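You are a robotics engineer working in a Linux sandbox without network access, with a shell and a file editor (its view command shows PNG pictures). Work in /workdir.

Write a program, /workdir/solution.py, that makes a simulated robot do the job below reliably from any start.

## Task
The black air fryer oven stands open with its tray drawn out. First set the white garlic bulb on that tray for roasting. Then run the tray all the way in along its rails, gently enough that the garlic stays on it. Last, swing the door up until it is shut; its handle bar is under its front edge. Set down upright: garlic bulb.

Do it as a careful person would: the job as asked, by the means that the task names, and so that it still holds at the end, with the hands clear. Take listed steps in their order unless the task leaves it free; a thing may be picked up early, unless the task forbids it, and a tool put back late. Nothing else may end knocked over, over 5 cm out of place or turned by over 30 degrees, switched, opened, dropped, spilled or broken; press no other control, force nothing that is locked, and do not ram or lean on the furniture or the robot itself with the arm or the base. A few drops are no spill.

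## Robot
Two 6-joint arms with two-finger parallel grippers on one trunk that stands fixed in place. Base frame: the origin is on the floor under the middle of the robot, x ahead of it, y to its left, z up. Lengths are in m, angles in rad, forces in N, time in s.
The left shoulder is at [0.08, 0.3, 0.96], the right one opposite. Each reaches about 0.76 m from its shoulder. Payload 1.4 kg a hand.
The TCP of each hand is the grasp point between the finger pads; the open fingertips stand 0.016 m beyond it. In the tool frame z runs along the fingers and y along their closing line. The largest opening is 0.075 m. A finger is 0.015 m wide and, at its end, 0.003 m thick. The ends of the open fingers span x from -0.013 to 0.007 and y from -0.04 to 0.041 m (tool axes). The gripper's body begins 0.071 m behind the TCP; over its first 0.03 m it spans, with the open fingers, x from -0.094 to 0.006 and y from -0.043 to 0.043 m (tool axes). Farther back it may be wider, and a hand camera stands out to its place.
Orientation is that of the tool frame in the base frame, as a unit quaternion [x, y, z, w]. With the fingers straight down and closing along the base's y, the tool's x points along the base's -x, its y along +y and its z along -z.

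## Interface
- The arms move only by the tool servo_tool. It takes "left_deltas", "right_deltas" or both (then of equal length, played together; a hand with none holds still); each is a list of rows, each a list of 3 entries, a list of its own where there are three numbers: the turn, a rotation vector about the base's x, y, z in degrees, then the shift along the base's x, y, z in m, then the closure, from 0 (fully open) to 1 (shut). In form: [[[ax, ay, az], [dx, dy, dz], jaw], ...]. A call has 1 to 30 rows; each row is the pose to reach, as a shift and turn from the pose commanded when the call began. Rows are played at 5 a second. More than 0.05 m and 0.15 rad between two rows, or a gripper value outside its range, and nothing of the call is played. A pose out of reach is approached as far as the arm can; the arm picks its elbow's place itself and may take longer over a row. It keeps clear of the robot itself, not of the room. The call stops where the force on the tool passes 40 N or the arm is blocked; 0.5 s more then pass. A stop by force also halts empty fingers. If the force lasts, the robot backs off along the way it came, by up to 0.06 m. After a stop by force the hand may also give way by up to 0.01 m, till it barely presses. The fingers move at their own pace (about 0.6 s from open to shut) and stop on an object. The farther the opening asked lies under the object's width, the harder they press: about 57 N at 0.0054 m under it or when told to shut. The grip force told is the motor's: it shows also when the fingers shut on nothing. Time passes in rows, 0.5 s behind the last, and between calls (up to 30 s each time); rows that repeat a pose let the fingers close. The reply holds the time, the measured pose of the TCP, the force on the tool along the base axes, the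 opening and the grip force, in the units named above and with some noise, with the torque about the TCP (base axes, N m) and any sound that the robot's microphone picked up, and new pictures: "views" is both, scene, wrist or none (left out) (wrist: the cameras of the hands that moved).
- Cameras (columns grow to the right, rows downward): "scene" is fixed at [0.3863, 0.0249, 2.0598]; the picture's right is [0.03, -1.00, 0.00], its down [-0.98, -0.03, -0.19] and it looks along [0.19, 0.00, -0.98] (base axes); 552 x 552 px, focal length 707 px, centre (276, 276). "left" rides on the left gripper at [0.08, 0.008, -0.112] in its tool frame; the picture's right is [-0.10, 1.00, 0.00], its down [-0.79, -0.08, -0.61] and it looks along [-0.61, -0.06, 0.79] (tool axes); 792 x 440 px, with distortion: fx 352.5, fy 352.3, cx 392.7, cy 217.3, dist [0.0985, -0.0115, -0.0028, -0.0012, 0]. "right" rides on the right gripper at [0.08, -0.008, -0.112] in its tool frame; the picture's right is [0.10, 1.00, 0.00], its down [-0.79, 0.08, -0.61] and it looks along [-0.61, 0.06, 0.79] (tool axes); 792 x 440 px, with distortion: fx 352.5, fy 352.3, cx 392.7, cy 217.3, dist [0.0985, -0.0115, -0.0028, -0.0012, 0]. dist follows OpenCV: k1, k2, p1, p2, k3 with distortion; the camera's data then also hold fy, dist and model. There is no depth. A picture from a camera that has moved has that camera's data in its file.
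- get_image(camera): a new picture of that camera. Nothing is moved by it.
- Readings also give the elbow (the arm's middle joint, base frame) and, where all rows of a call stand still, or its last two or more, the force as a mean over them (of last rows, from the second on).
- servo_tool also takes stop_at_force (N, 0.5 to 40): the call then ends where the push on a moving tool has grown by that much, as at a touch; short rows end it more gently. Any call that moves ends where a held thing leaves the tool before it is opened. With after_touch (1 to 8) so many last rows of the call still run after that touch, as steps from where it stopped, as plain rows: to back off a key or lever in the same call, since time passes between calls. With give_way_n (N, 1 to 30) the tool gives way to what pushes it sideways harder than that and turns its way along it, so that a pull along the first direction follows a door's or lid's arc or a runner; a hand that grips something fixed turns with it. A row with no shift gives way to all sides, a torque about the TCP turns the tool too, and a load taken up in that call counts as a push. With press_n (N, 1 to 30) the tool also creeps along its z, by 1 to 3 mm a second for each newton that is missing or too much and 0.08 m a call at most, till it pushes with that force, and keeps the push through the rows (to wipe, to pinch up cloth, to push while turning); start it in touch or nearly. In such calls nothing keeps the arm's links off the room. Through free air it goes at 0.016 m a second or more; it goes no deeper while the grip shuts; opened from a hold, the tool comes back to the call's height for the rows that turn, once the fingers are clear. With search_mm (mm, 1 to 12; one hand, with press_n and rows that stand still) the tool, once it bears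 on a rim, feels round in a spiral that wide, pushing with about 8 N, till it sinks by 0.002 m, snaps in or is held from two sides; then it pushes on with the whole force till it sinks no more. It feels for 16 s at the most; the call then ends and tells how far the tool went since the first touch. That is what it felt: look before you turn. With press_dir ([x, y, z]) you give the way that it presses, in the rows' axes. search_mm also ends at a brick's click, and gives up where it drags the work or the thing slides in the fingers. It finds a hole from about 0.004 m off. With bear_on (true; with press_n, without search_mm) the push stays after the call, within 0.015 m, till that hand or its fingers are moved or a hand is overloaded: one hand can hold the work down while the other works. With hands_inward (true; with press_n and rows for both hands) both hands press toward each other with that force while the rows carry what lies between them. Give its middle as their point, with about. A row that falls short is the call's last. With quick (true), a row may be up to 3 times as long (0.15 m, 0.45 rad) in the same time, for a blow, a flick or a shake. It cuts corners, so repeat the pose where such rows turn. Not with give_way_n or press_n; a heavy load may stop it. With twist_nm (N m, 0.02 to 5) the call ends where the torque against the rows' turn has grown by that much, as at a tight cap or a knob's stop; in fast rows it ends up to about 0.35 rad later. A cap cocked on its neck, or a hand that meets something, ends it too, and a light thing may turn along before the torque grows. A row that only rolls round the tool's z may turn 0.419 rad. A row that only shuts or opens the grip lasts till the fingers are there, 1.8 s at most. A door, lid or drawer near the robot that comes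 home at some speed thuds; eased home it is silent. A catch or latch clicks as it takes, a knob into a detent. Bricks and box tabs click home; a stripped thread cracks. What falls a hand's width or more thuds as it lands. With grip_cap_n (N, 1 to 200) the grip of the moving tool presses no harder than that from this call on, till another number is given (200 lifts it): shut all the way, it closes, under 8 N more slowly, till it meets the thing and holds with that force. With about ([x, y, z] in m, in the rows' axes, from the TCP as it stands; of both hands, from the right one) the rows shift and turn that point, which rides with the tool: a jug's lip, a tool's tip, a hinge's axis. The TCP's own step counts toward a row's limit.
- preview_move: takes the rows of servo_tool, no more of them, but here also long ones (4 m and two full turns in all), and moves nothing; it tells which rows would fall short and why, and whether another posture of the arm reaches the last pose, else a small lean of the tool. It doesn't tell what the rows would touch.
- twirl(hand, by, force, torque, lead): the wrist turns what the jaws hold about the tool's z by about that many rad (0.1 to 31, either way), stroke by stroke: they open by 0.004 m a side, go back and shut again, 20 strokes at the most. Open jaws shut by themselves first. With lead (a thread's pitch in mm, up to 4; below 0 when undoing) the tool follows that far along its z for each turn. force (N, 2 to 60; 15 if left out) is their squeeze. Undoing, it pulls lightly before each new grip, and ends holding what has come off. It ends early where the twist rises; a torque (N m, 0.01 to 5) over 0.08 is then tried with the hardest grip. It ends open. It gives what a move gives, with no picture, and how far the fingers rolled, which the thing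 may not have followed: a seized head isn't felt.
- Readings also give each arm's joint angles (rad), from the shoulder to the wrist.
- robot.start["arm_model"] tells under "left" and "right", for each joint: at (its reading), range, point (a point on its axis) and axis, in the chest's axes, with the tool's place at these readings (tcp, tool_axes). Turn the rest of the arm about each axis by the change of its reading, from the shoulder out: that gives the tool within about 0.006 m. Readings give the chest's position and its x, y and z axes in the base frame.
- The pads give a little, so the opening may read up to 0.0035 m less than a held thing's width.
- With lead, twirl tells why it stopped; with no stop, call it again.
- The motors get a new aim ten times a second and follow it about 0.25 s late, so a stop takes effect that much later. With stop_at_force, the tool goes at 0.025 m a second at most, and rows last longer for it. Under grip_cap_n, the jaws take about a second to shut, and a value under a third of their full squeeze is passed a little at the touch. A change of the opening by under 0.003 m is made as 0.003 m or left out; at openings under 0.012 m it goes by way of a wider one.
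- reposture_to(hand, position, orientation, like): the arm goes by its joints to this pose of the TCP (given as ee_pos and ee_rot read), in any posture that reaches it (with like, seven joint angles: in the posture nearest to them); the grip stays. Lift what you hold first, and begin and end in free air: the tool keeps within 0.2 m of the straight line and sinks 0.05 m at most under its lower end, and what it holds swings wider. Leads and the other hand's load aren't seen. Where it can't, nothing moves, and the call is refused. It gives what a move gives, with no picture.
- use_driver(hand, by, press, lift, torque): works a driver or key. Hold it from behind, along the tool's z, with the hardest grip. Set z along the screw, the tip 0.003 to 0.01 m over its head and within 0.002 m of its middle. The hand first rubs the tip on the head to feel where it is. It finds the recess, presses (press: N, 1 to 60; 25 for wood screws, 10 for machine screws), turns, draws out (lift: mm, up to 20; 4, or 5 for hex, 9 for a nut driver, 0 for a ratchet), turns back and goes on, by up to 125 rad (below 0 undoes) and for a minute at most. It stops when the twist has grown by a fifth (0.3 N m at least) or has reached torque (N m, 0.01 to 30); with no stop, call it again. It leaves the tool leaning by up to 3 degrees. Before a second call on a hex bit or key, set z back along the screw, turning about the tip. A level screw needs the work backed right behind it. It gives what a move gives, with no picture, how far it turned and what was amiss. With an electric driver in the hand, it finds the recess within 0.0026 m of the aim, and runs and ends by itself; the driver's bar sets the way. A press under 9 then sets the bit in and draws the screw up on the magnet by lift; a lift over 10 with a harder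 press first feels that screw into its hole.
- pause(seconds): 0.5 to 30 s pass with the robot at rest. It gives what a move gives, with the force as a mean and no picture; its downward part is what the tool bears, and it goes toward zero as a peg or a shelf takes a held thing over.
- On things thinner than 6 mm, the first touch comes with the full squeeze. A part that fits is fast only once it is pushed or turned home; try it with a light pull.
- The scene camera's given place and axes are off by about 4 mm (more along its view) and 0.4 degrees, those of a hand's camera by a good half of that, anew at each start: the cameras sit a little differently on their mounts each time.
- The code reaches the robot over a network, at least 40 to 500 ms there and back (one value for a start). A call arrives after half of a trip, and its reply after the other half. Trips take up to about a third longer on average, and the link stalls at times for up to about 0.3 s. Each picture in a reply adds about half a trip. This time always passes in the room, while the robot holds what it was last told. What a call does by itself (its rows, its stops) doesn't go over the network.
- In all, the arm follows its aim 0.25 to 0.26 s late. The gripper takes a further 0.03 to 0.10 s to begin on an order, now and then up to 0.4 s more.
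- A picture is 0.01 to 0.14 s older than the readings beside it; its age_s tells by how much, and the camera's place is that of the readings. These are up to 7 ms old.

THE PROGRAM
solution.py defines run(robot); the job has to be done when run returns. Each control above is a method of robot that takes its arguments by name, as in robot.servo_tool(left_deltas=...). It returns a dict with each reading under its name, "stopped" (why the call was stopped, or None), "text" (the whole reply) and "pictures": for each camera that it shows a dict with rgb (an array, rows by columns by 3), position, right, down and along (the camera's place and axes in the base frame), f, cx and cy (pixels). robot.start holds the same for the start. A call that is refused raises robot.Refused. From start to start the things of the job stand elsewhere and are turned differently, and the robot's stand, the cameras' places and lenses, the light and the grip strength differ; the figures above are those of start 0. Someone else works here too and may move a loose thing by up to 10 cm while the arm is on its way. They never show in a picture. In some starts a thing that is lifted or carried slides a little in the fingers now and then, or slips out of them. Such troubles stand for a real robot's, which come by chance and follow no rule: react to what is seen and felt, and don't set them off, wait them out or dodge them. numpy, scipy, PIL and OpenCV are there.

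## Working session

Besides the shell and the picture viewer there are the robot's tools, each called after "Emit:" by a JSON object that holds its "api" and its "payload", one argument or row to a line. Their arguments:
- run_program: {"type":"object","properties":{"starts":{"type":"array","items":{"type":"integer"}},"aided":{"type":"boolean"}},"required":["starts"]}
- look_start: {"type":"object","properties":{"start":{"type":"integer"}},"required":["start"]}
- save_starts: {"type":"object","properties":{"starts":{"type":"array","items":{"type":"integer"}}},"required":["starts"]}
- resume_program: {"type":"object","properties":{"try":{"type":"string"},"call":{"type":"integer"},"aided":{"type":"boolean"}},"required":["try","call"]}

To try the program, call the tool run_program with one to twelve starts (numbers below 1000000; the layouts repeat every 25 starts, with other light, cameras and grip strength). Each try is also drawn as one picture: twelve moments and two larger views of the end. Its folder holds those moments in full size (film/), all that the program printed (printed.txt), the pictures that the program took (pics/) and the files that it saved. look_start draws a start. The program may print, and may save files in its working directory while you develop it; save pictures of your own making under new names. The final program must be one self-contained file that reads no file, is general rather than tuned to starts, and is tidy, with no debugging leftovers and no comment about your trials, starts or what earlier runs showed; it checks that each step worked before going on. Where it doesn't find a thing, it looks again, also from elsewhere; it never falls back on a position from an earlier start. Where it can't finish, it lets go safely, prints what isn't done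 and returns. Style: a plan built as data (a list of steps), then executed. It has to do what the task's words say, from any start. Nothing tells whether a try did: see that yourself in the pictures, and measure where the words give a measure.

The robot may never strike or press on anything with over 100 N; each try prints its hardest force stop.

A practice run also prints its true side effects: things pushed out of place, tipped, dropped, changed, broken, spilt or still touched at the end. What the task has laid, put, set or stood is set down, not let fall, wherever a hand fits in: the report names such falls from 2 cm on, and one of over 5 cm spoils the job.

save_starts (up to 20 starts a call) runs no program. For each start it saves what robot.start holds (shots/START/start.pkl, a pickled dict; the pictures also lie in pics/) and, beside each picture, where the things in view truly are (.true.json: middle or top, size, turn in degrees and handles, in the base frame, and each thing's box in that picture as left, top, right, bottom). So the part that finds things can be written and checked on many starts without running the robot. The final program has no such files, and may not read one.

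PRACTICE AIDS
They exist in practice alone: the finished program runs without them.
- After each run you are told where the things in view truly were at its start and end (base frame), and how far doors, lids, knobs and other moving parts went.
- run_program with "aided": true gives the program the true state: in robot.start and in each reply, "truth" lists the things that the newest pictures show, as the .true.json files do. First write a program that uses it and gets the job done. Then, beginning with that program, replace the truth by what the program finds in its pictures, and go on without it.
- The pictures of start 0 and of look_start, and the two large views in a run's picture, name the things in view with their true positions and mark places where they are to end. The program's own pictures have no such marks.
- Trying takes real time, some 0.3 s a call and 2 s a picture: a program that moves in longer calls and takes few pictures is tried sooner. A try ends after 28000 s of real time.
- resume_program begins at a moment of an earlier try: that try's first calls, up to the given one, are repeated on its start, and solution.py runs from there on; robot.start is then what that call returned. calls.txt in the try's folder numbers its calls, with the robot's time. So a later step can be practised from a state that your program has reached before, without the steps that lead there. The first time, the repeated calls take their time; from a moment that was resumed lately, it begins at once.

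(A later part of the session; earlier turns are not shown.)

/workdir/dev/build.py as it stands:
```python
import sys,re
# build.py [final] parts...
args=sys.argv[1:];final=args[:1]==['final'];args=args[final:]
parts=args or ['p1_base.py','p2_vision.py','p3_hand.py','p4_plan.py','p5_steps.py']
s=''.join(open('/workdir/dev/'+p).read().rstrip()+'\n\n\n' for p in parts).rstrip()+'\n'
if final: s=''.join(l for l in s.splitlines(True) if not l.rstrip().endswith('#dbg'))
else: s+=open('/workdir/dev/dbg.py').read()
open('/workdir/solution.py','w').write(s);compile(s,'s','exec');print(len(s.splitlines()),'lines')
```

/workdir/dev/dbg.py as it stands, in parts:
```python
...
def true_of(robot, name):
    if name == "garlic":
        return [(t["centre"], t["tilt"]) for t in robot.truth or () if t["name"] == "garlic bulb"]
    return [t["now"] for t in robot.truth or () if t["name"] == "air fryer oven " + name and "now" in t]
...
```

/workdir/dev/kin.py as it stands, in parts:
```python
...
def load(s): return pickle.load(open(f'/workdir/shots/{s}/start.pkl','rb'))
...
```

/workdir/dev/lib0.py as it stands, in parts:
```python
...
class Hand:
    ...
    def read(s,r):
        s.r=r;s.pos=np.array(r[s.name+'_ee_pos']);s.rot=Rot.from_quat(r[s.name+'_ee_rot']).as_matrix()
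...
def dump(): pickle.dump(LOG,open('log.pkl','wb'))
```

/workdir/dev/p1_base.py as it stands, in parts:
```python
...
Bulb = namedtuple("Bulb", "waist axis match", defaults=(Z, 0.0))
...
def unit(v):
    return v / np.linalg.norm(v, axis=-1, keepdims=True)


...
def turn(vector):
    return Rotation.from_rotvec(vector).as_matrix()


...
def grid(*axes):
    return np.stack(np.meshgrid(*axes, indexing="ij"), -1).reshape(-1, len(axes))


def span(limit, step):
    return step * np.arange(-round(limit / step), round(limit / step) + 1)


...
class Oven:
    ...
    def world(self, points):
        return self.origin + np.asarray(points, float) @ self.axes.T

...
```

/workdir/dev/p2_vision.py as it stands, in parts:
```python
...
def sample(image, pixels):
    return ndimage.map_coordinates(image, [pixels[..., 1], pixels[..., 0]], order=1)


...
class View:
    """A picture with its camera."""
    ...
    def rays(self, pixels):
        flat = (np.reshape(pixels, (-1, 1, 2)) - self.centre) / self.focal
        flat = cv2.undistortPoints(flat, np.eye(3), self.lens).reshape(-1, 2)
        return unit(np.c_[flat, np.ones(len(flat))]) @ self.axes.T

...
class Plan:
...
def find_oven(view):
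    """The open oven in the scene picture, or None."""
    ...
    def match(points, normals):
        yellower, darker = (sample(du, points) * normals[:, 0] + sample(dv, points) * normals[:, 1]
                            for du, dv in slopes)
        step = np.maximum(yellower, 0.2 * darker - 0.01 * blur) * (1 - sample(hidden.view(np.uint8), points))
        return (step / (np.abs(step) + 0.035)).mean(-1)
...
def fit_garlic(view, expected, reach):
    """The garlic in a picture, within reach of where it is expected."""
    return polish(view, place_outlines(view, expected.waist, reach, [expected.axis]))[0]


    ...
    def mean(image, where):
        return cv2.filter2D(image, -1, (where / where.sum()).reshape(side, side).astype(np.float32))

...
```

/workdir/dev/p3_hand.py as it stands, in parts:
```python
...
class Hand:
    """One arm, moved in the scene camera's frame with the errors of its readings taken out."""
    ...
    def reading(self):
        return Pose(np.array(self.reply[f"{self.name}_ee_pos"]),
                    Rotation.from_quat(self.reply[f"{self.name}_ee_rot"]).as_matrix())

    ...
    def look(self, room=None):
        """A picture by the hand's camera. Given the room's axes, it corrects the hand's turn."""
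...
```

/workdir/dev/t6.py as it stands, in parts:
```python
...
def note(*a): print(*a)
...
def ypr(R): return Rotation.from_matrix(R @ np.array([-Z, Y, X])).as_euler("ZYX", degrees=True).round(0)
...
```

View /tmp/m.png

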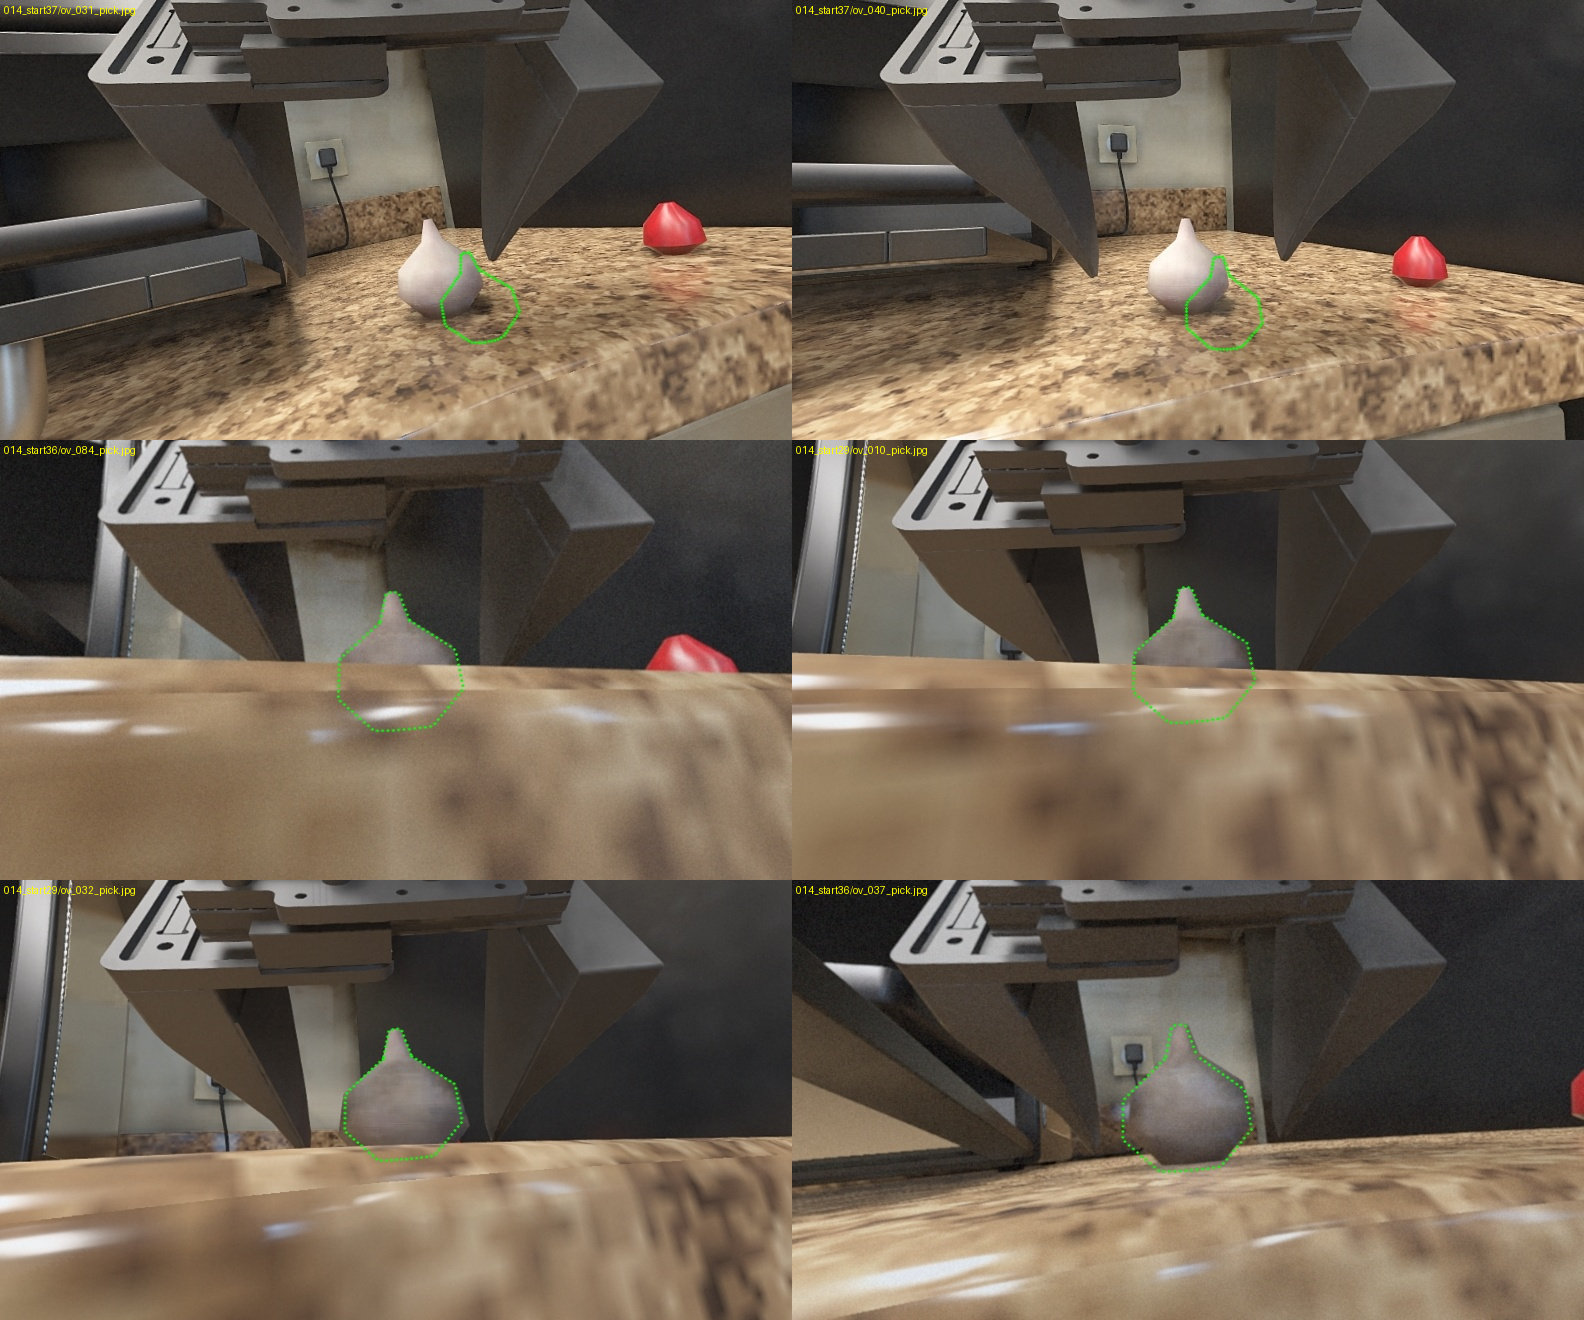

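```bash
cd /workdir/dev; cat > a1.py <<'EOF'
# first hover sight of each hand in each run: tilt and TCP error
from t6 import *
import glob,re,ast
rows=[]
for d in sorted(glob.glob('/workdir/runs/01[0-9]_start*')):
    try: txt=open(d+'/notes.txt').read()
    except: continue
    L=pickle.load(open(d+'/log.pkl','rb'))
    class Rb: start=L[0][2]
    H={n:Hand(Rb,n) for n in ('left','right')}
    ov=find_oven(View(L[0][2]['pictures']['scene']))
    seen=set();prev=''
    for line in txt.split('\n'):
        if line.startswith('    c'): continue
        m=re.match(r'\[(\d+)\] survey \[(.*?)\]',line)
        if m: w=ov.world(np.array(m[2].split(),float)/1000)
        m=re.match(r'\[(\d+)\] pick (\w+) tilt \[(.*?)\].*\[\(\[(.*?)\], (\d+)\)',line)
        if m and m[2] not in seen and 'carry ' in prev and m[5]=='0':
            h=H[m[2]];h.reply=L[int(m[1])][2];h.play=lambda *a,**k:None
            h.tilt=np.radians(np.array(m[3].split(),float))
            v=h.look();tw=np.array(ast.literal_eval(m[4]))-[0,0,0.008]
            b=fit_garlic(v,Bulb(tw),0.06)
            if b.match>0.45:
                seen.add(m[2]);err=h.position-(b.waist-tw)-h.reading.position
                rows.append((h.tilt,h.reading.axes,err,h.reading.position,m[2]))
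                print(d[-11:],m[2][0],'tilt',np.degrees(h.tilt).round(1),'tcp err',(err*1000).round(0),'miss',((b.waist-tw)*1000).round(0),'scene err',((w-tw)*1000).round(0),round(b.match,2),ypr(h.axes))
        prev=line
pickle.dump(rows,open('/tmp/rows.pkl','wb'))
def res(p): return np.concatenate([e-(A-turn(t)@A)@p for t,A,e,_,_ in rows])
r=least_squares(res,np.zeros(3));print(r.x,r.fun.reshape(-1,3).std(0),res(Hand.WRIST).reshape(-1,3).std(0),res(np.zeros(3)).reshape(-1,3).std(0))
EOF
python3 a1.py
```

```text
/010_start1 r tilt [ 2.4 -4.3 -0.9] tcp err [-4.  1. 14.] miss [15.  4. -6.] scene err [-0. 10.  0.] 0.56 [ 7. 38.  3.]
/010_start1 l tilt [ 2.6 -0.5 -2.5] tcp err [ 2.  3. -6.] miss [-3. -1.  6.] scene err [1. 9. 0.] 0.58 [-19.  34.   3.]
010_start11 r tilt [ 2.8  1.6 -1.1] tcp err [-0. -2. -5.] miss [-3.  6.  3.] scene err [ 4. -6.  0.] 0.56 [16. 35.  4.]
/010_start2 l tilt [1.4 0.7 2.1] tcp err [ 2.  2. -9.] miss [-1.  5.  6.] scene err [-7. 13.  0.] 0.55 [-26.  29.   1.]
010_start23 r tilt [-0.8 -1.7  1.4] tcp err [ 0. -1.  6.] miss [ 4.  2. -3.] scene err [-3. -8.  0.] 0.57 [ 3. 38. -1.]
010_start23 l tilt [-1.   0.  -0.3] tcp err [-0. -0. -3.] miss [ 0. -2.  3.] scene err [-2. -7.  0.] 0.47 [-3. 35. -0.]
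/010_start4 l tilt [0.2 2.2 1.4] tcp err [  3.   4. -13.] miss [-6. -0.  8.] scene err [17. 72.  0.] 0.64 [-23.  28.  -1.]
/010_start4 r tilt [-0.5  2.   1. ] tcp err [ 1. -3. -9.] miss [-6.  3.  6.] scene err [-5. -5.  0.] 0.62 [ 6. 45. -1.]
/011_start1 r tilt [ 2.4 -4.5 -0.7] tcp err [-4.  2. 14.] miss [15.  3. -6.] scene err [-0. 10.  0.] 0.62 [ 7. 38.  3.]
/012_start1 r tilt [ 2.4 -4.5 -0.7] tcp err [-4.  2. 14.] miss [15.  3. -6.] scene err [-0. 10.  0.] 0.61 [ 7. 38.  3.]
/012_start7 r tilt [-2.9  0.1  2.1] tcp err [ 2. -2. -5.] miss [-3. -2.  3.] scene err [ 9. -6.  0.] 0.64 [16. 43. -4.]
/013_start1 r tilt [ 2.5 -4.4 -0.9] tcp err [-4.  1. 14.] miss [15.  4. -6.] scene err [-0. 10.  0.] 0.62 [ 7. 38.  3.]
/013_start1 l tilt [ 2.7 -0.4 -2.4] tcp err [ 1.  4. -7.] miss [-1. -3.  6.] scene err [2. 9. 0.] 0.65 [-14.  34.   3.]
/013_start7 r tilt [-1.5  0.3  2.8] tcp err [ 1. -1. -4.] miss [-2. -2.  3.] scene err [ 9. -7.  0.] 0.65 [14. 68.  3.]
014_start25 r tilt [ 0.3 -1.3 -0.1] tcp err [-3. -2.  5.] miss [ 6.  3. -3.] scene err [-2.  2.  0.] 0.58 [39. 44. -1.]
014_start25 l tilt [2.3 1.2 0.9] tcp err [  5.   6. -11.] miss [-7.  1.  8.] scene err [ 42. -70.   0.] 0.63 [-12.  36.   2.]
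014_start28 r tilt [ 1.  -1.9  0.1] tcp err [-0.  0.  5.] miss [ 5.  2. -2.] scene err [ 2. -3.  0.] 0.64 [16. 40.  1.]
014_start28 l tilt [ 4.8  0.9 -0.9] tcp err [  5.   6. -14.] miss [-7.  2. 10.] scene err [ 2. -3.  0.] 0.6 [-17.  32.   5.]
014_start29 l tilt [0.3 2.  1.5] tcp err [ -0.   7. -12.] miss [-2. -3.  8.] scene err [-1.  4.  0.] 0.52 [-24.  28.  -1.]
014_start30 r tilt [-1.9  2.4 -0.2] tcp err [ 1. -2. -8.] miss [-6. -3.  4.] scene err [14.  6.  0.] 0.59 [ 7. 42. -2.]
014_start30 l tilt [ 1.   2.3 -0.2] tcp err [  5.   4. -11.] miss [-11.  -2.   7.] scene err [12.  4.  0.] 0.63 [-41.  36.  -1.]
014_start33 r tilt [-0.1 -4.8 -0.2] tcp err [-4.  3. 16.] miss [15. -4. -8.] scene err [-2.  7.  0.] 0.62 [13. 37. -1.]
014_start33 l tilt [-1.3 -1.4  1.3] tcp err [-2. -1.  1.] miss [6. 1. 2.] scene err [-2.  6.  0.] 0.59 [-14.  32.  -2.]
014_start34 r tilt [-2.7  2.6  3.9] tcp err [  2.  -3. -10.] miss [-9.  3.  6.] scene err [-0. 16.  0.] 0.63 [ 8. 45. -3.]
014_start34 l tilt [-1.6 -1.   0.3] tcp err [-5. -4.  4.] miss [ 7.  1. -1.] scene err [-1. 15.  0.] 0.63 [-18.  31.  -2.]
014_start36 r tilt [ 2.1  1.7 -2.3] tcp err [-1. -1. -4.] miss [-2.  3.  2.] scene err [-2.  8.  0.] 0.62 [16. 43.  3.]
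014_start36 l tilt [ 1.8 -3.  -1.7] tcp err [-1. -4.  0.] miss [7. 6. 2.] scene err [-2.  9.  0.] 0.62 [-41.  38.   4.]
014_start37 r tilt [-1.1 -0.5  0.1] tcp err [-0. -1. -0.] miss [ 2. -1.  1.] scene err [-3.  2.  0.] 0.65 [15. 41. -2.]
014_start37 l tilt [ 8.1 -3.7  0.7] tcp err [ 12.  16. -39.] miss [-4.  3. 44.] scene err [-3.  4.  0.] 0.62 [-8. 31.  9.]
014_start41 r tilt [-0.1 -2.9 -2.4] tcp err [-3.  4. 11.] miss [11. -8. -6.] scene err [-7. -8.  0.] 0.61 [ 5. 40. -0.]
014_start41 l tilt [ 1.7 -1.9 -0.7] tcp err [ 0.  1. -3.] miss [3. 2. 3.] scene err [-8. -7.  0.] 0.63 [-47.  34.   3.]
014_start44 r tilt [ 0.2  4.4 -3.1] tcp err [ 2.  1. -9.] miss [-11.  -7.   1.] scene err [ -7. -12.   0.] 0.62 [ 2. 36.  1.]
014_start44 l tilt [-2.1  0.6 -0.1] tcp err [-3.  0. -2.] miss [ 1. -5.  2.] scene err [ -7. -11.   0.] 0.61 [-17.  34.  -3.]
014_start46 r tilt [-1.  -3.2  0.1] tcp err [-1.  2.  7.] miss [ 9. -4. -2.] scene err [-1. -4.  0.] 0.61 [ 9. 40. -2.]
014_start46 l tilt [ 3.3 -1.4  0. ] tcp err [-1.  2. -5.] miss [4. 4. 6.] scene err [-2. -4.  0.] 0.59 [-12.  23.   3.]
[ 0.054  0.1   -0.131] [0.005 0.005 0.006] [0.008 0.004 0.008] [0.003 0.004 0.011]
```

```bash
cd /workdir/dev; cat > a2.py <<'EOF'
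from t6 import *
d,i,name=sys.argv[1],int(sys.argv[2]),sys.argv[3]
L=pickle.load(open(f'/workdir/runs/{d}/log.pkl','rb'))
class Rb: start=L[0][2]
h=Hand(Rb,name);ov=find_oven(View(L[0][2]['pictures']['scene']));print(np.degrees(ov.yaw))
h.reply=L[i][2];h.play=lambda *a,**k:None
view=h.look()
grey = (255 * (view.rgb.mean(2) / 255) ** 0.7).astype(np.uint8)
lines = cv2.createLineSegmentDetector().detect(grey)[0]
a, b = lines.reshape(-1, 2, 2).astype(float).transpose(1, 0, 2)
length = np.linalg.norm(b - a, axis=1)
keep = (length > 22) & (sample(view.free, (3 * a + b) / 4) * sample(view.free, (a + 3 * b) / 4) > 0.5)
a,b,length=a[keep],b[keep],length[keep]
normals = unit(np.cross(view.rays(a), view.rays(b)));weight = np.minimum(length, 100) / 50
def mis(v): return np.abs(normals @ np.swapaxes(turn(v), -1, -2) @ ov.axes)
G=np.radians(grid(*[span(10,0.5)]*3));votes=np.exp(-(mis(G).min(-1)/0.015)**2)@weight
V=votes.reshape(41,41,41);pk=np.flatnonzero((ndimage.maximum_filter(V,7)==V).ravel());pk=pk[np.argsort(-votes[pk])][:6]
ims=[]
for p in pk: print(np.degrees(G[p]),votes[p].round(1))
for p in pk[:2]:
    im=(255*(view.rgb/255)**.7).astype('uint8').copy();m=mis(G[p])
    for aa,bb,mm_ in zip(a,b,m):
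        c=[(255,0,0),(0,255,0),(0,100,255)][mm_.argmin()] if mm_.min()<0.02 else (255,255,255)
        cv2.line(im,tuple(aa.astype(int).tolist()),tuple(bb.astype(int).tolist()),c,2)
    ims.append(im[::-1,::-1])
cv2.imwrite('/tmp/m.png',np.hstack(ims)[...,::-1])
EOF
python3 a2.py 014_start37 31 left
```

```text
-0.5
[ 8.  -4.   0.5] 41.8
[ 8.   4.  -0.5] 37.5
[ 8.   9.  -0.5] 31.8
[ 7.5 -2.5 10. ] 25.9
[7.  2.  8.5] 21.6
[8.5 5.5 8. ] 21.4
```

View /tmp/m.png

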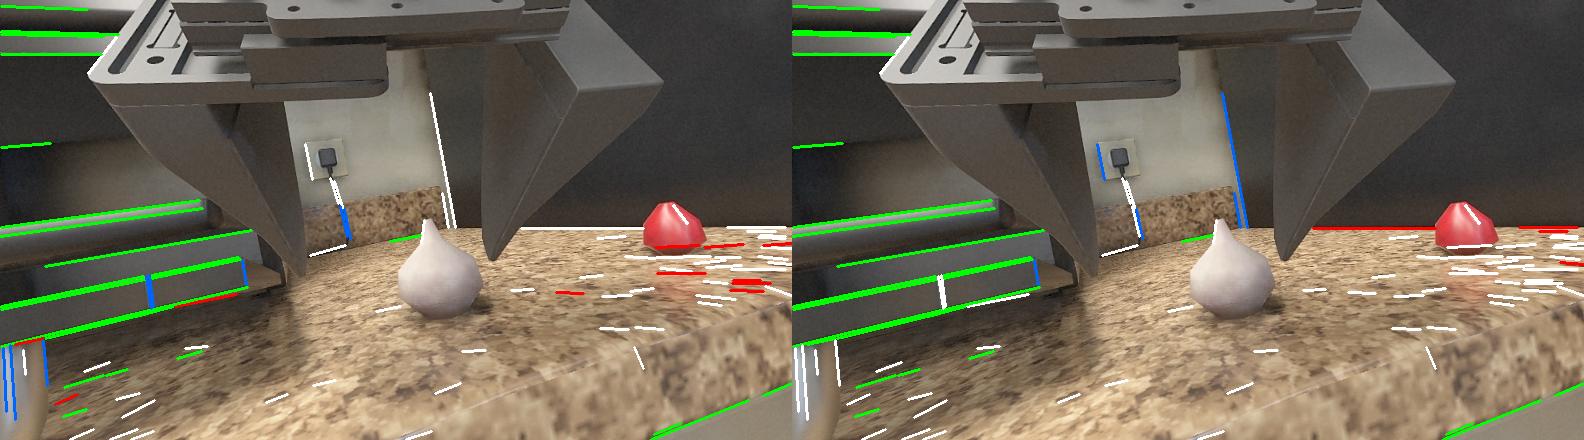

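```bash
cd /workdir/runs; sel(){ awk -v a=$2 -v b=$3 '/^    c/{n=substr($1,2)+0; if(n>=a&&n<=b)print}' $1/notes.txt | cut -c1-330; }; sel 014_start29 6 15; echo; sel 014_start36 37 44; echo; sel 014_start36 60 66; echo; sel 014_start44 10 14
```

```text
    c6 l t12.9 n6 d[ 36.4 -30.2 -17.6] j0.00 -> [ 530.9 -153.7  976.5] F[-2.1, 2.0, -0.4] w0.0749 g0.0  
    c7 l t13.7 n1 d[0. 0. 0.] j0.00 -> [ 530.9 -153.7  976.4] F[-2.6, 2.9, 0.3] w0.0749 g0.0  
    c8 l t15.6 n5 d[ 36.6 -11.7 -24.2] j0.00 -> [ 569.3 -167.1  955.2] F[-11.8, 11.3, -1.5] w0.0749 g0.1  
    c9 l t16.4 n1 d[ 3.8 -0.2 -6.7] j0.00 -> [ 572.3 -166.9  945.8] F[-7.2, 8.2, -1.9] w0.0749 g0.0  
    c10 l t17.2 n1 d[0. 0. 0.] j0.00 -> [ 572.3 -166.9  946. ] F[-5.5, 5.7, -0.2] w0.0749 g0.1  
    c11 l t18.2 n1 d[ 1.5 -1.6  3.7] j0.00 -> [ 574.7 -169.6  952.6] F[-10.9, 11.0, -2.3] w0.0749 g0.1  
    c12 l t19.1 n1 d[-1.   1.1 -2.8] j0.00 -> [ 573.8 -168.7  948.5] F[3.7, -5.0, 1.2] w0.0749 g0.1  
    c13 l t21.1 n1 d[0. 0. 0.] j1.00 -> [ 572.  -168.1  941.2] F[-10.6, 11.1, 0.1] w0.0508 g19.7  
    c14 l t21.9 n1 d[0. 0. 0.] j0.67 -> [ 572.4 -167.6  941.5] F[-5.1, 4.3, 0.5] w0.0508 g19.4  
    c15 l t23.3 n1 d[0. 0. 0.] j0.33 -> [ 573.2 -168.2  941.6] F[1.4, -1.6, 0.9] w0.0511 g6.8  

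    c37 l t62.0 n1 d[0. 0. 0.] j0.00 -> [ 538.7 -141.8  934. ] F[-4.1, 4.5, -0.6] w0.0749 g0.1  
    c38 l t65.8 n1 d[0. 0. 0.] j1.00 -> [ 541.9 -144.5  934.6] F[-8.6, 8.9, 0.3] w0.0465 g16.0  
    c39 l t68.9 n29 d[136.1 267.3 109.3] j1.00 -> [ 566.3  -70.  1046.7] F[-8.1, 8.3, -6.0] w0.0317 g0.0 stopped in row 11 (left hand): the held thing left the tool; the commanded pose is now the 
    c40 l t72.5 n14 d[   0.     0.  -105.9] j1.00 -> [572.  -74.2 951. ] F[5.7, -5.7, 2.8] w0.0 g15.3  
    c41 l t73.4 n1 d[ 0.  0. -4.] j1.00 -> [572.8 -75.4 950.2] F[4.1, -4.1, 3.0] w0.0 g14.7  
    c42 l t74.4 n1 d[0. 0. 8.] j1.00 -> [572.7 -75.5 951.1] F[6.7, -6.4, 1.9] w0.0 g15.5  
    c43 l t75.5 n1 d[0. 0. 0.] j0.67 -> [570.1 -83.9 954.5] F[2.0, -3.5, 1.5] w0.0248 g0.0  
    c44 l t76.6 n1 d[0. 0. 0.] j0.33 -> [568.8 -91.5 958. ] F[1.6, -4.7, 0.4] w0.0495 g0.1  

    c60 l t114.8 n1 d[0. 0. 0.] j0.00 -> [ 546.3 -141.6  934.8] F[-3.4, 2.4, -0.3] w0.0746 g0.1  
    c61 l t118.1 n1 d[0. 0. 0.] j1.00 -> [ 548.2 -143.9  935.1] F[-4.2, 4.4, 0.6] w0.0488 g15.7  
    c62 l t120.1 n29 d[130.3 264.3 107.7] j1.00 -> [ 553.4 -130.3 1003.5] F[-4.0, 6.2, -1.9] w0.0366 g0.0 stopped in row 7 (left hand): the held thing left the tool; the commanded pose is now the  
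    c63 l t122.4 n8 d[  0.    0.  -62.3] j1.00 -> [ 555.  -128.8  944.3] F[4.5, -4.7, 1.9] w0.0 g41.1  
    c64 l t123.3 n1 d[ 0.  0. -4.] j1.00 -> [ 554.8 -128.9  942.8] F[0.1, -1.6, 0.9] w0.0 g40.4  
    c65 l t124.3 n1 d[0.  0.  3.4] j1.00 -> [ 555.  -128.6  942.9] F[0.6, -1.4, 1.8] w0.0 g40.9  
    c66 l t125.4 n1 d[0. 0. 0.] j0.67 -> [ 554.9 -128.7  943. ] F[1.6, -2.5, 1.7] w0.0251 g0.0  

    c10 r t18.9 n1 d[0. 0. 0.] j0.00 -> [ 734.6 -127.8  958.3] F[-6.1, -0.3, 0.2] w0.0749 g0.1  
    c11 r t21.8 n1 d[0. 0. 0.] j1.00 -> [ 736.1 -127.3  955.6] F[-7.6, -1.5, 0.5] w0.046 g19.1  
    c12 r t25.4 n16 d[-184.6   27.9   28.5] j1.00 -> [ 658.3 -119.1  972.2] F[-1.4, 0.1, -0.4] w0.0055 g0.0 stopped in row 9 (right hand): the held thing left the tool; the commanded pose is now the 
    c13 r t26.7 n1 d[0. 0. 0.] j0.67 -> [ 658.1 -118.7  972.3] F[-0.1, -0.4, -0.3] w0.025 g0.1  
    c14 r t27.9 n1 d[0. 0. 0.] j0.33 -> [ 658.2 -119.1  972.3] F[-0.1, -0.1, -0.8] w0.0499 g0.0  
```

```bash
cd /workdir/runs; sed -n 36,48p 014_start36/calls.txt | cut -c1-200; ls 014_start36/film; python3 - <<'EOF'
import pickle
L=pickle.load(open('/workdir/runs/014_start36/log.pkl','rb'))
for i in (38,39,62): print(L[i][2]['text'][:900]); print({k:v for k,v in L[i][1].items() if k!='left_deltas'})
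for r in L[39][1]['left_deltas'][:12]: print([round(x,1) for x in r[0]],[round(x*1000) for x in r[1]])
EOF
```

```text
36 61.1 s servo_tool
37 62.0 s servo_tool
38 65.8 s servo_tool
39 68.9 s servo_tool
40 72.5 s servo_tool
41 73.4 s servo_tool
42 74.4 s servo_tool
43 75.5 s servo_tool
44 76.6 s servo_tool
45 77.8 s servo_tool
46 79.5 s servo_tool
47 82.6 s servo_tool
48 83.5 s servo_tool
00_0s.png
01_17s.png
02_43s.png
03_58s.png
04_84s.png
05_110s.png
06_134s.png
07_162s.png
08_191s.png
09_226s.png
10_288s.png
11_324s.png
time: 65.8
left_ee_pos: [0.5419, -0.1445, 0.9346]
left_ee_rot: [0.061, 0.868, -0.065, 0.489]
left_wrist_force: [-8.6, 8.9, 0.3]
left_mean force: [-1.09, 0.77, 0.62]
left_moment: [-0.06, -0.07, -0.03]
left_gripper_width: 0.0465
left_grip_force: 16.0
left_joint angles: [0.853, 1.007, 0.0, 0.799, 0.408, 2.117, 0.436]
left_elbow: [0.2201, 0.1169, 1.1013]
right_ee_pos: [0.3362, -0.2854, 1.0365]
right_ee_rot: [-0.025, 0.917, -0.009, 0.398]
right_wrist_force: [1.1, 0.3, 0.2]
right_mean force: [1.2, 0.94, 0.82]
right_moment: [-0.04, -0.02, -0.03]
right_gripper_width: 0.0746
right_grip_force: 0.1
right_joint angles: [0.087, -0.543, 0.0, 2.168, 0.7, 1.63, 0.007]
right_elbow: [-0.056, -0.31, 1.186]
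left joints allow a turn about the tool's z of: [2.443, -1.571]
chest position: [-0.0, -0.0, 0.9599]
chest axes: [[1.0, 0.0, 0.0], [0.0, 1.0, 0.0], [0.0, 0.0, 1.0]]
{'grip_cap_n': 20}
time: 68.9
left_ee_pos: [0.5663, -0.07, 1.0467]
left_ee_rot: [0.07, 0.877, -0.063, 0.472]
left_wrist_force: [-8.1, 8.3, -6.0]
left_moment: [-0.07, -0.07, -0.12]
left_gripper_width: 0.0317
left_grip_force: 0.0
left_joint angles: [0.716, 0.939, 0.0, 0.452, 0.82, 1.986, 0.346]
left_elbow: [0.2359, 0.147, 1.1159]
right_ee_pos: [0.3363, -0.2851, 1.0365]
right_ee_rot: [-0.026, 0.917, -0.008, 0.398]
right_wrist_force: [0.3, 0.4, 0.1]
right_moment: [-0.02, 0.0, -0.01]
right_gripper_width: 0.0746
right_grip_force: 0.0
right_joint angles: [0.089, -0.543, 0.0, 2.168, 0.7, 1.632, 0.007]
right_elbow: [-0.056, -0.31, 1.186]
left joints allow a turn about the tool's z of: [0.175, -1.745]
chest position: [-0.0, -0.0, 0.9599]
chest axes: [[1.0, 0.0, 0.0], [0.0, 1.0, 0.0], [0.0, 0.0, 1.0]]
stopped in row 11 (left hand): the held thing left the tool; the commanded pose is now the measured one
{}
time: 120.1
left_ee_pos: [0.5534, -0.1303, 1.0035]
left_ee_rot: [0.059, 0.859, -0.069, 0.503]
left_wrist_force: [-4.0, 6.2, -1.9]
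left_moment: [-0.14, -0.03, 0.0]
left_gripper_width: 0.0366
left_grip_force: 0.0
left_joint angles: [0.824, 1.0, 0.0, 0.565, 0.602, 2.103, 0.4]
left_elbow: [0.2241, 0.1219, 1.1028]
right_ee_pos: [0.3382, -0.2852, 1.0384]
right_ee_rot: [-0.028, 0.914, -0.008, 0.404]
right_wrist_force: [-0.3, -0.3, 0.5]
right_moment: [0.04, 0.02, -0.03]
right_gripper_width: 0.0746
right_grip_force: 0.1
right_joint angles: [0.087, -0.545, 0.0, 2.168, 0.688, 1.628, 0.0]
right_elbow: [-0.0559, -0.3101, 1.186]
left joints allow a turn about the tool's z of: [0.175, -1.571]
chest position: [-0.0, -0.0, 0.9599]
chest axes: [[1.0, 0.0, 0.0], [0.0, 1.0, 0.0], [0.0, 0.0, 1.0]]
stopped in row 7 (left hand): the held thing left the tool; the commanded pose is now the measured one
{}
[-0.2, -0.3, -0.0] [0, -1, 15]
[-0.4, -0.6, -0.1] [0, -3, 29]
[-0.4, -0.6, -0.1] [0, -3, 29]
[-0.3, -0.3, -0.2] [6, 8, 44]
[-0.2, 0.1, -0.4] [11, 20, 59]
[-0.2, 0.3, -0.5] [15, 27, 76]
[-0.1, 0.5, -0.6] [14, 39, 94]
[-0.0, 0.7, -0.7] [12, 51, 111]
[0.0, 0.9, -0.9] [17, 62, 117]
[0.1, 1.2, -1.1] [22, 73, 123]
[0.2, 1.4, -1.3] [30, 83, 123]
[0.2, 1.6, -1.5] [37, 92, 123]
```

View /workdir/runs/014_start36/film.png

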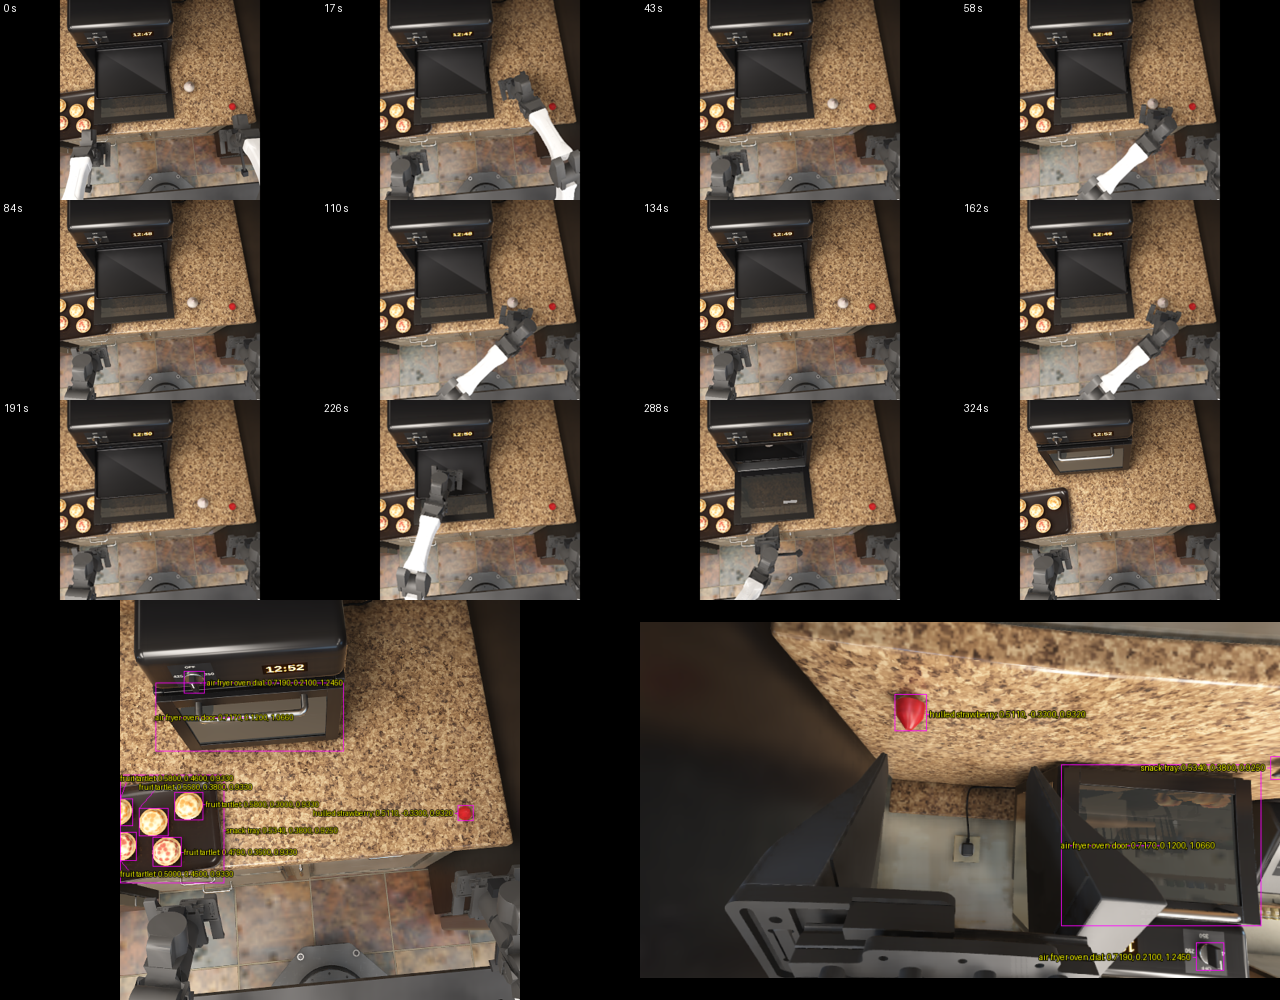

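```bash
cd /workdir/dev; cat > e6.py <<'EOF'
def run(robot):
    r=robot.start
    for i in range(9):
        r=robot.servo_tool(left_deltas=[[[0,0,0],[0.002*(i>0),0.006*(i>0),0.014*(i>0)],1.0]],views="both")
        note(i,r["time"],r["left_ee_pos"],r["left_gripper_width"],r["left_grip_force"],r["stopped"],true_of(robot,'garlic'))
EOF
python3 build.py p1_base.py e6.py
```

```text
209 lines
```

Emit:
{"api": "resume_program", "payload": {
  "try": "014_start36",
  "call": 38,
  "aided": true
}}

```text
start 36: the program ran to its end; ended at 77 s after 9 calls; force stops 0; side effects: garlic was dropped, not set down; garlic bulb was let fall 8 cm into its place; picture: runs/015_start36/film.png
truly, at the start (base frame, m): garlic bulb middle [0.62, -0.141, 0.943], turned -139.0 degrees; air fryer oven tray top [0.695, 0.12, 0.993], turned -90.0 degrees; air fryer oven tray middle [0.695, 0.12, 0.993], slid to 0.17 (shut 0.0, open 0.17); air fryer oven door middle [0.592, 0.12, 0.948], turned to 81.8 degrees (shut 0.0, open 88.0); fruit tartlet middle [0.48, 0.35, 0.933]; hulled strawberry middle [0.511, -0.33, 0.932], turned -180.0 degrees; snack tray middle [0.535, 0.38, 0.925], turned -176.0 degrees; fruit tartlet middle [0.5, 0.45, 0.933]; fruit tartlet middle [0.55, 0.38, 0.933]; fruit tartlet middle [0.58, 0.301, 0.932]; fruit tartlet middle [0.58, 0.46, 0.933]; utensil top drawer middle [0.694, 0.377, 0.743], slid to 0.0 (shut 0.0, open 0.432); can drawer middle [0.694, -0.16, 0.746], slid to 0.0 (shut 0.0, open 0.432)
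truly, at the end (base frame, m): garlic bulb middle [0.556, -0.109, 0.943], turned -125.0 degrees; air fryer oven tray top [0.695, 0.12, 0.993], turned -90.0 degrees; air fryer oven tray middle [0.695, 0.12, 0.993], slid to 0.17 (shut 0.0, open 0.17); air fryer oven door middle [0.592, 0.12, 0.948], turned to 81.8 degrees (shut 0.0, open 88.0); hulled strawberry middle [0.511, -0.33, 0.932], turned -180.0 degrees; can drawer middle [0.694, -0.16, 0.746], slid to 0.0 (shut 0.0, open 0.432); fruit tartlet middle [0.58, 0.301, 0.932]; air fryer oven dial middle [0.719, 0.21, 1.245], turned to 0.0 degrees (shut 0.0, open 270.0); air fryer oven middle [0.875, 0.12, 1.109], turned -90.0 degrees
truly, parts that move: air fryer oven tray slides from 0 (shut) to 170 (open) mm: 170 at the start, 170 to 170 on the way, 170 at the end; air fryer oven door turns from 0 (shut) to 88 (open) degrees: 81.8 at the start, 81.8 to 81.8 on the way, 81.8 at the end; utensil top drawer slides from 0 (shut) to 432 (open) mm: 0 at the start, 0 to 0 on the way, 0 at the end; can drawer slides from 0 (shut) to 432 (open) mm: 0 at the start, 0 to 0 on the way, 0 at the end; air fryer oven dial turns from 0 (shut) to 270 (open) degrees: 0 at the start, 0 to 0 on the way, 0 at the end
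```

```bash
cd /workdir/runs/015_start36; grep -v '^    c' notes.txt | head -20; ls pics | head -40
```

```text
[1] 0 66.7 [0.5417, -0.1451, 0.9352] 0.046 15.3 None [([0.54, -0.149, 0.943], 1)]
[2] 1 67.9 [0.543, -0.14, 0.9358] 0.046 16.1 None [([0.54, -0.145, 0.943], 0)]
[3] 2 70.0 [0.5427, -0.1303, 0.9403] 0.046 16.0 None [([0.541, -0.135, 0.947], 2)]
[4] 3 71.1 [0.5448, -0.1248, 0.9535] 0.046 15.8 None [([0.542, -0.13, 0.96], 2)]
[5] 4 72.3 [0.5468, -0.1186, 0.9727] 0.046 15.7 None [([0.545, -0.124, 0.98], 2)]
[6] 5 73.5 [0.5481, -0.1131, 0.9799] 0.046 16.5 None [([0.546, -0.119, 0.987], 2)]
[7] 6 74.6 [0.5513, -0.1077, 1.0041] 0.046 15.8 None [([0.549, -0.114, 1.012], 1)]
  HEARD ['heard: thud']
[8] 7 75.7 [0.5538, -0.1017, 1.0227] 0.047 0.0 None [([0.553, -0.107, 0.944], 1)]
[9] 8 76.9 [0.5533, -0.1013, 1.022] 0.026 0.1 stopped in row 1 (left hand): the held thing left the tool; the commanded pose is now the measured one [([0.556, -0.109, 0.943], 0)]
050_left.json
050_left.png
050_scene.json
050_scene.png
051_left.json
051_left.png
051_scene.json
051_scene.png
052_left.json
052_left.png
052_scene.json
052_scene.png
053_left.json
053_left.png
053_scene.json
053_scene.png
054_left.json
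054_left.png
054_scene.json
054_scene.png
055_left.json
055_left.png
055_scene.json
055_scene.png
056_left.json
056_left.png
056_scene.json
056_scene.png
057_left.json
057_left.png
057_scene.json
057_scene.png
058_left.json
058_left.png
058_scene.json
058_scene.png
```

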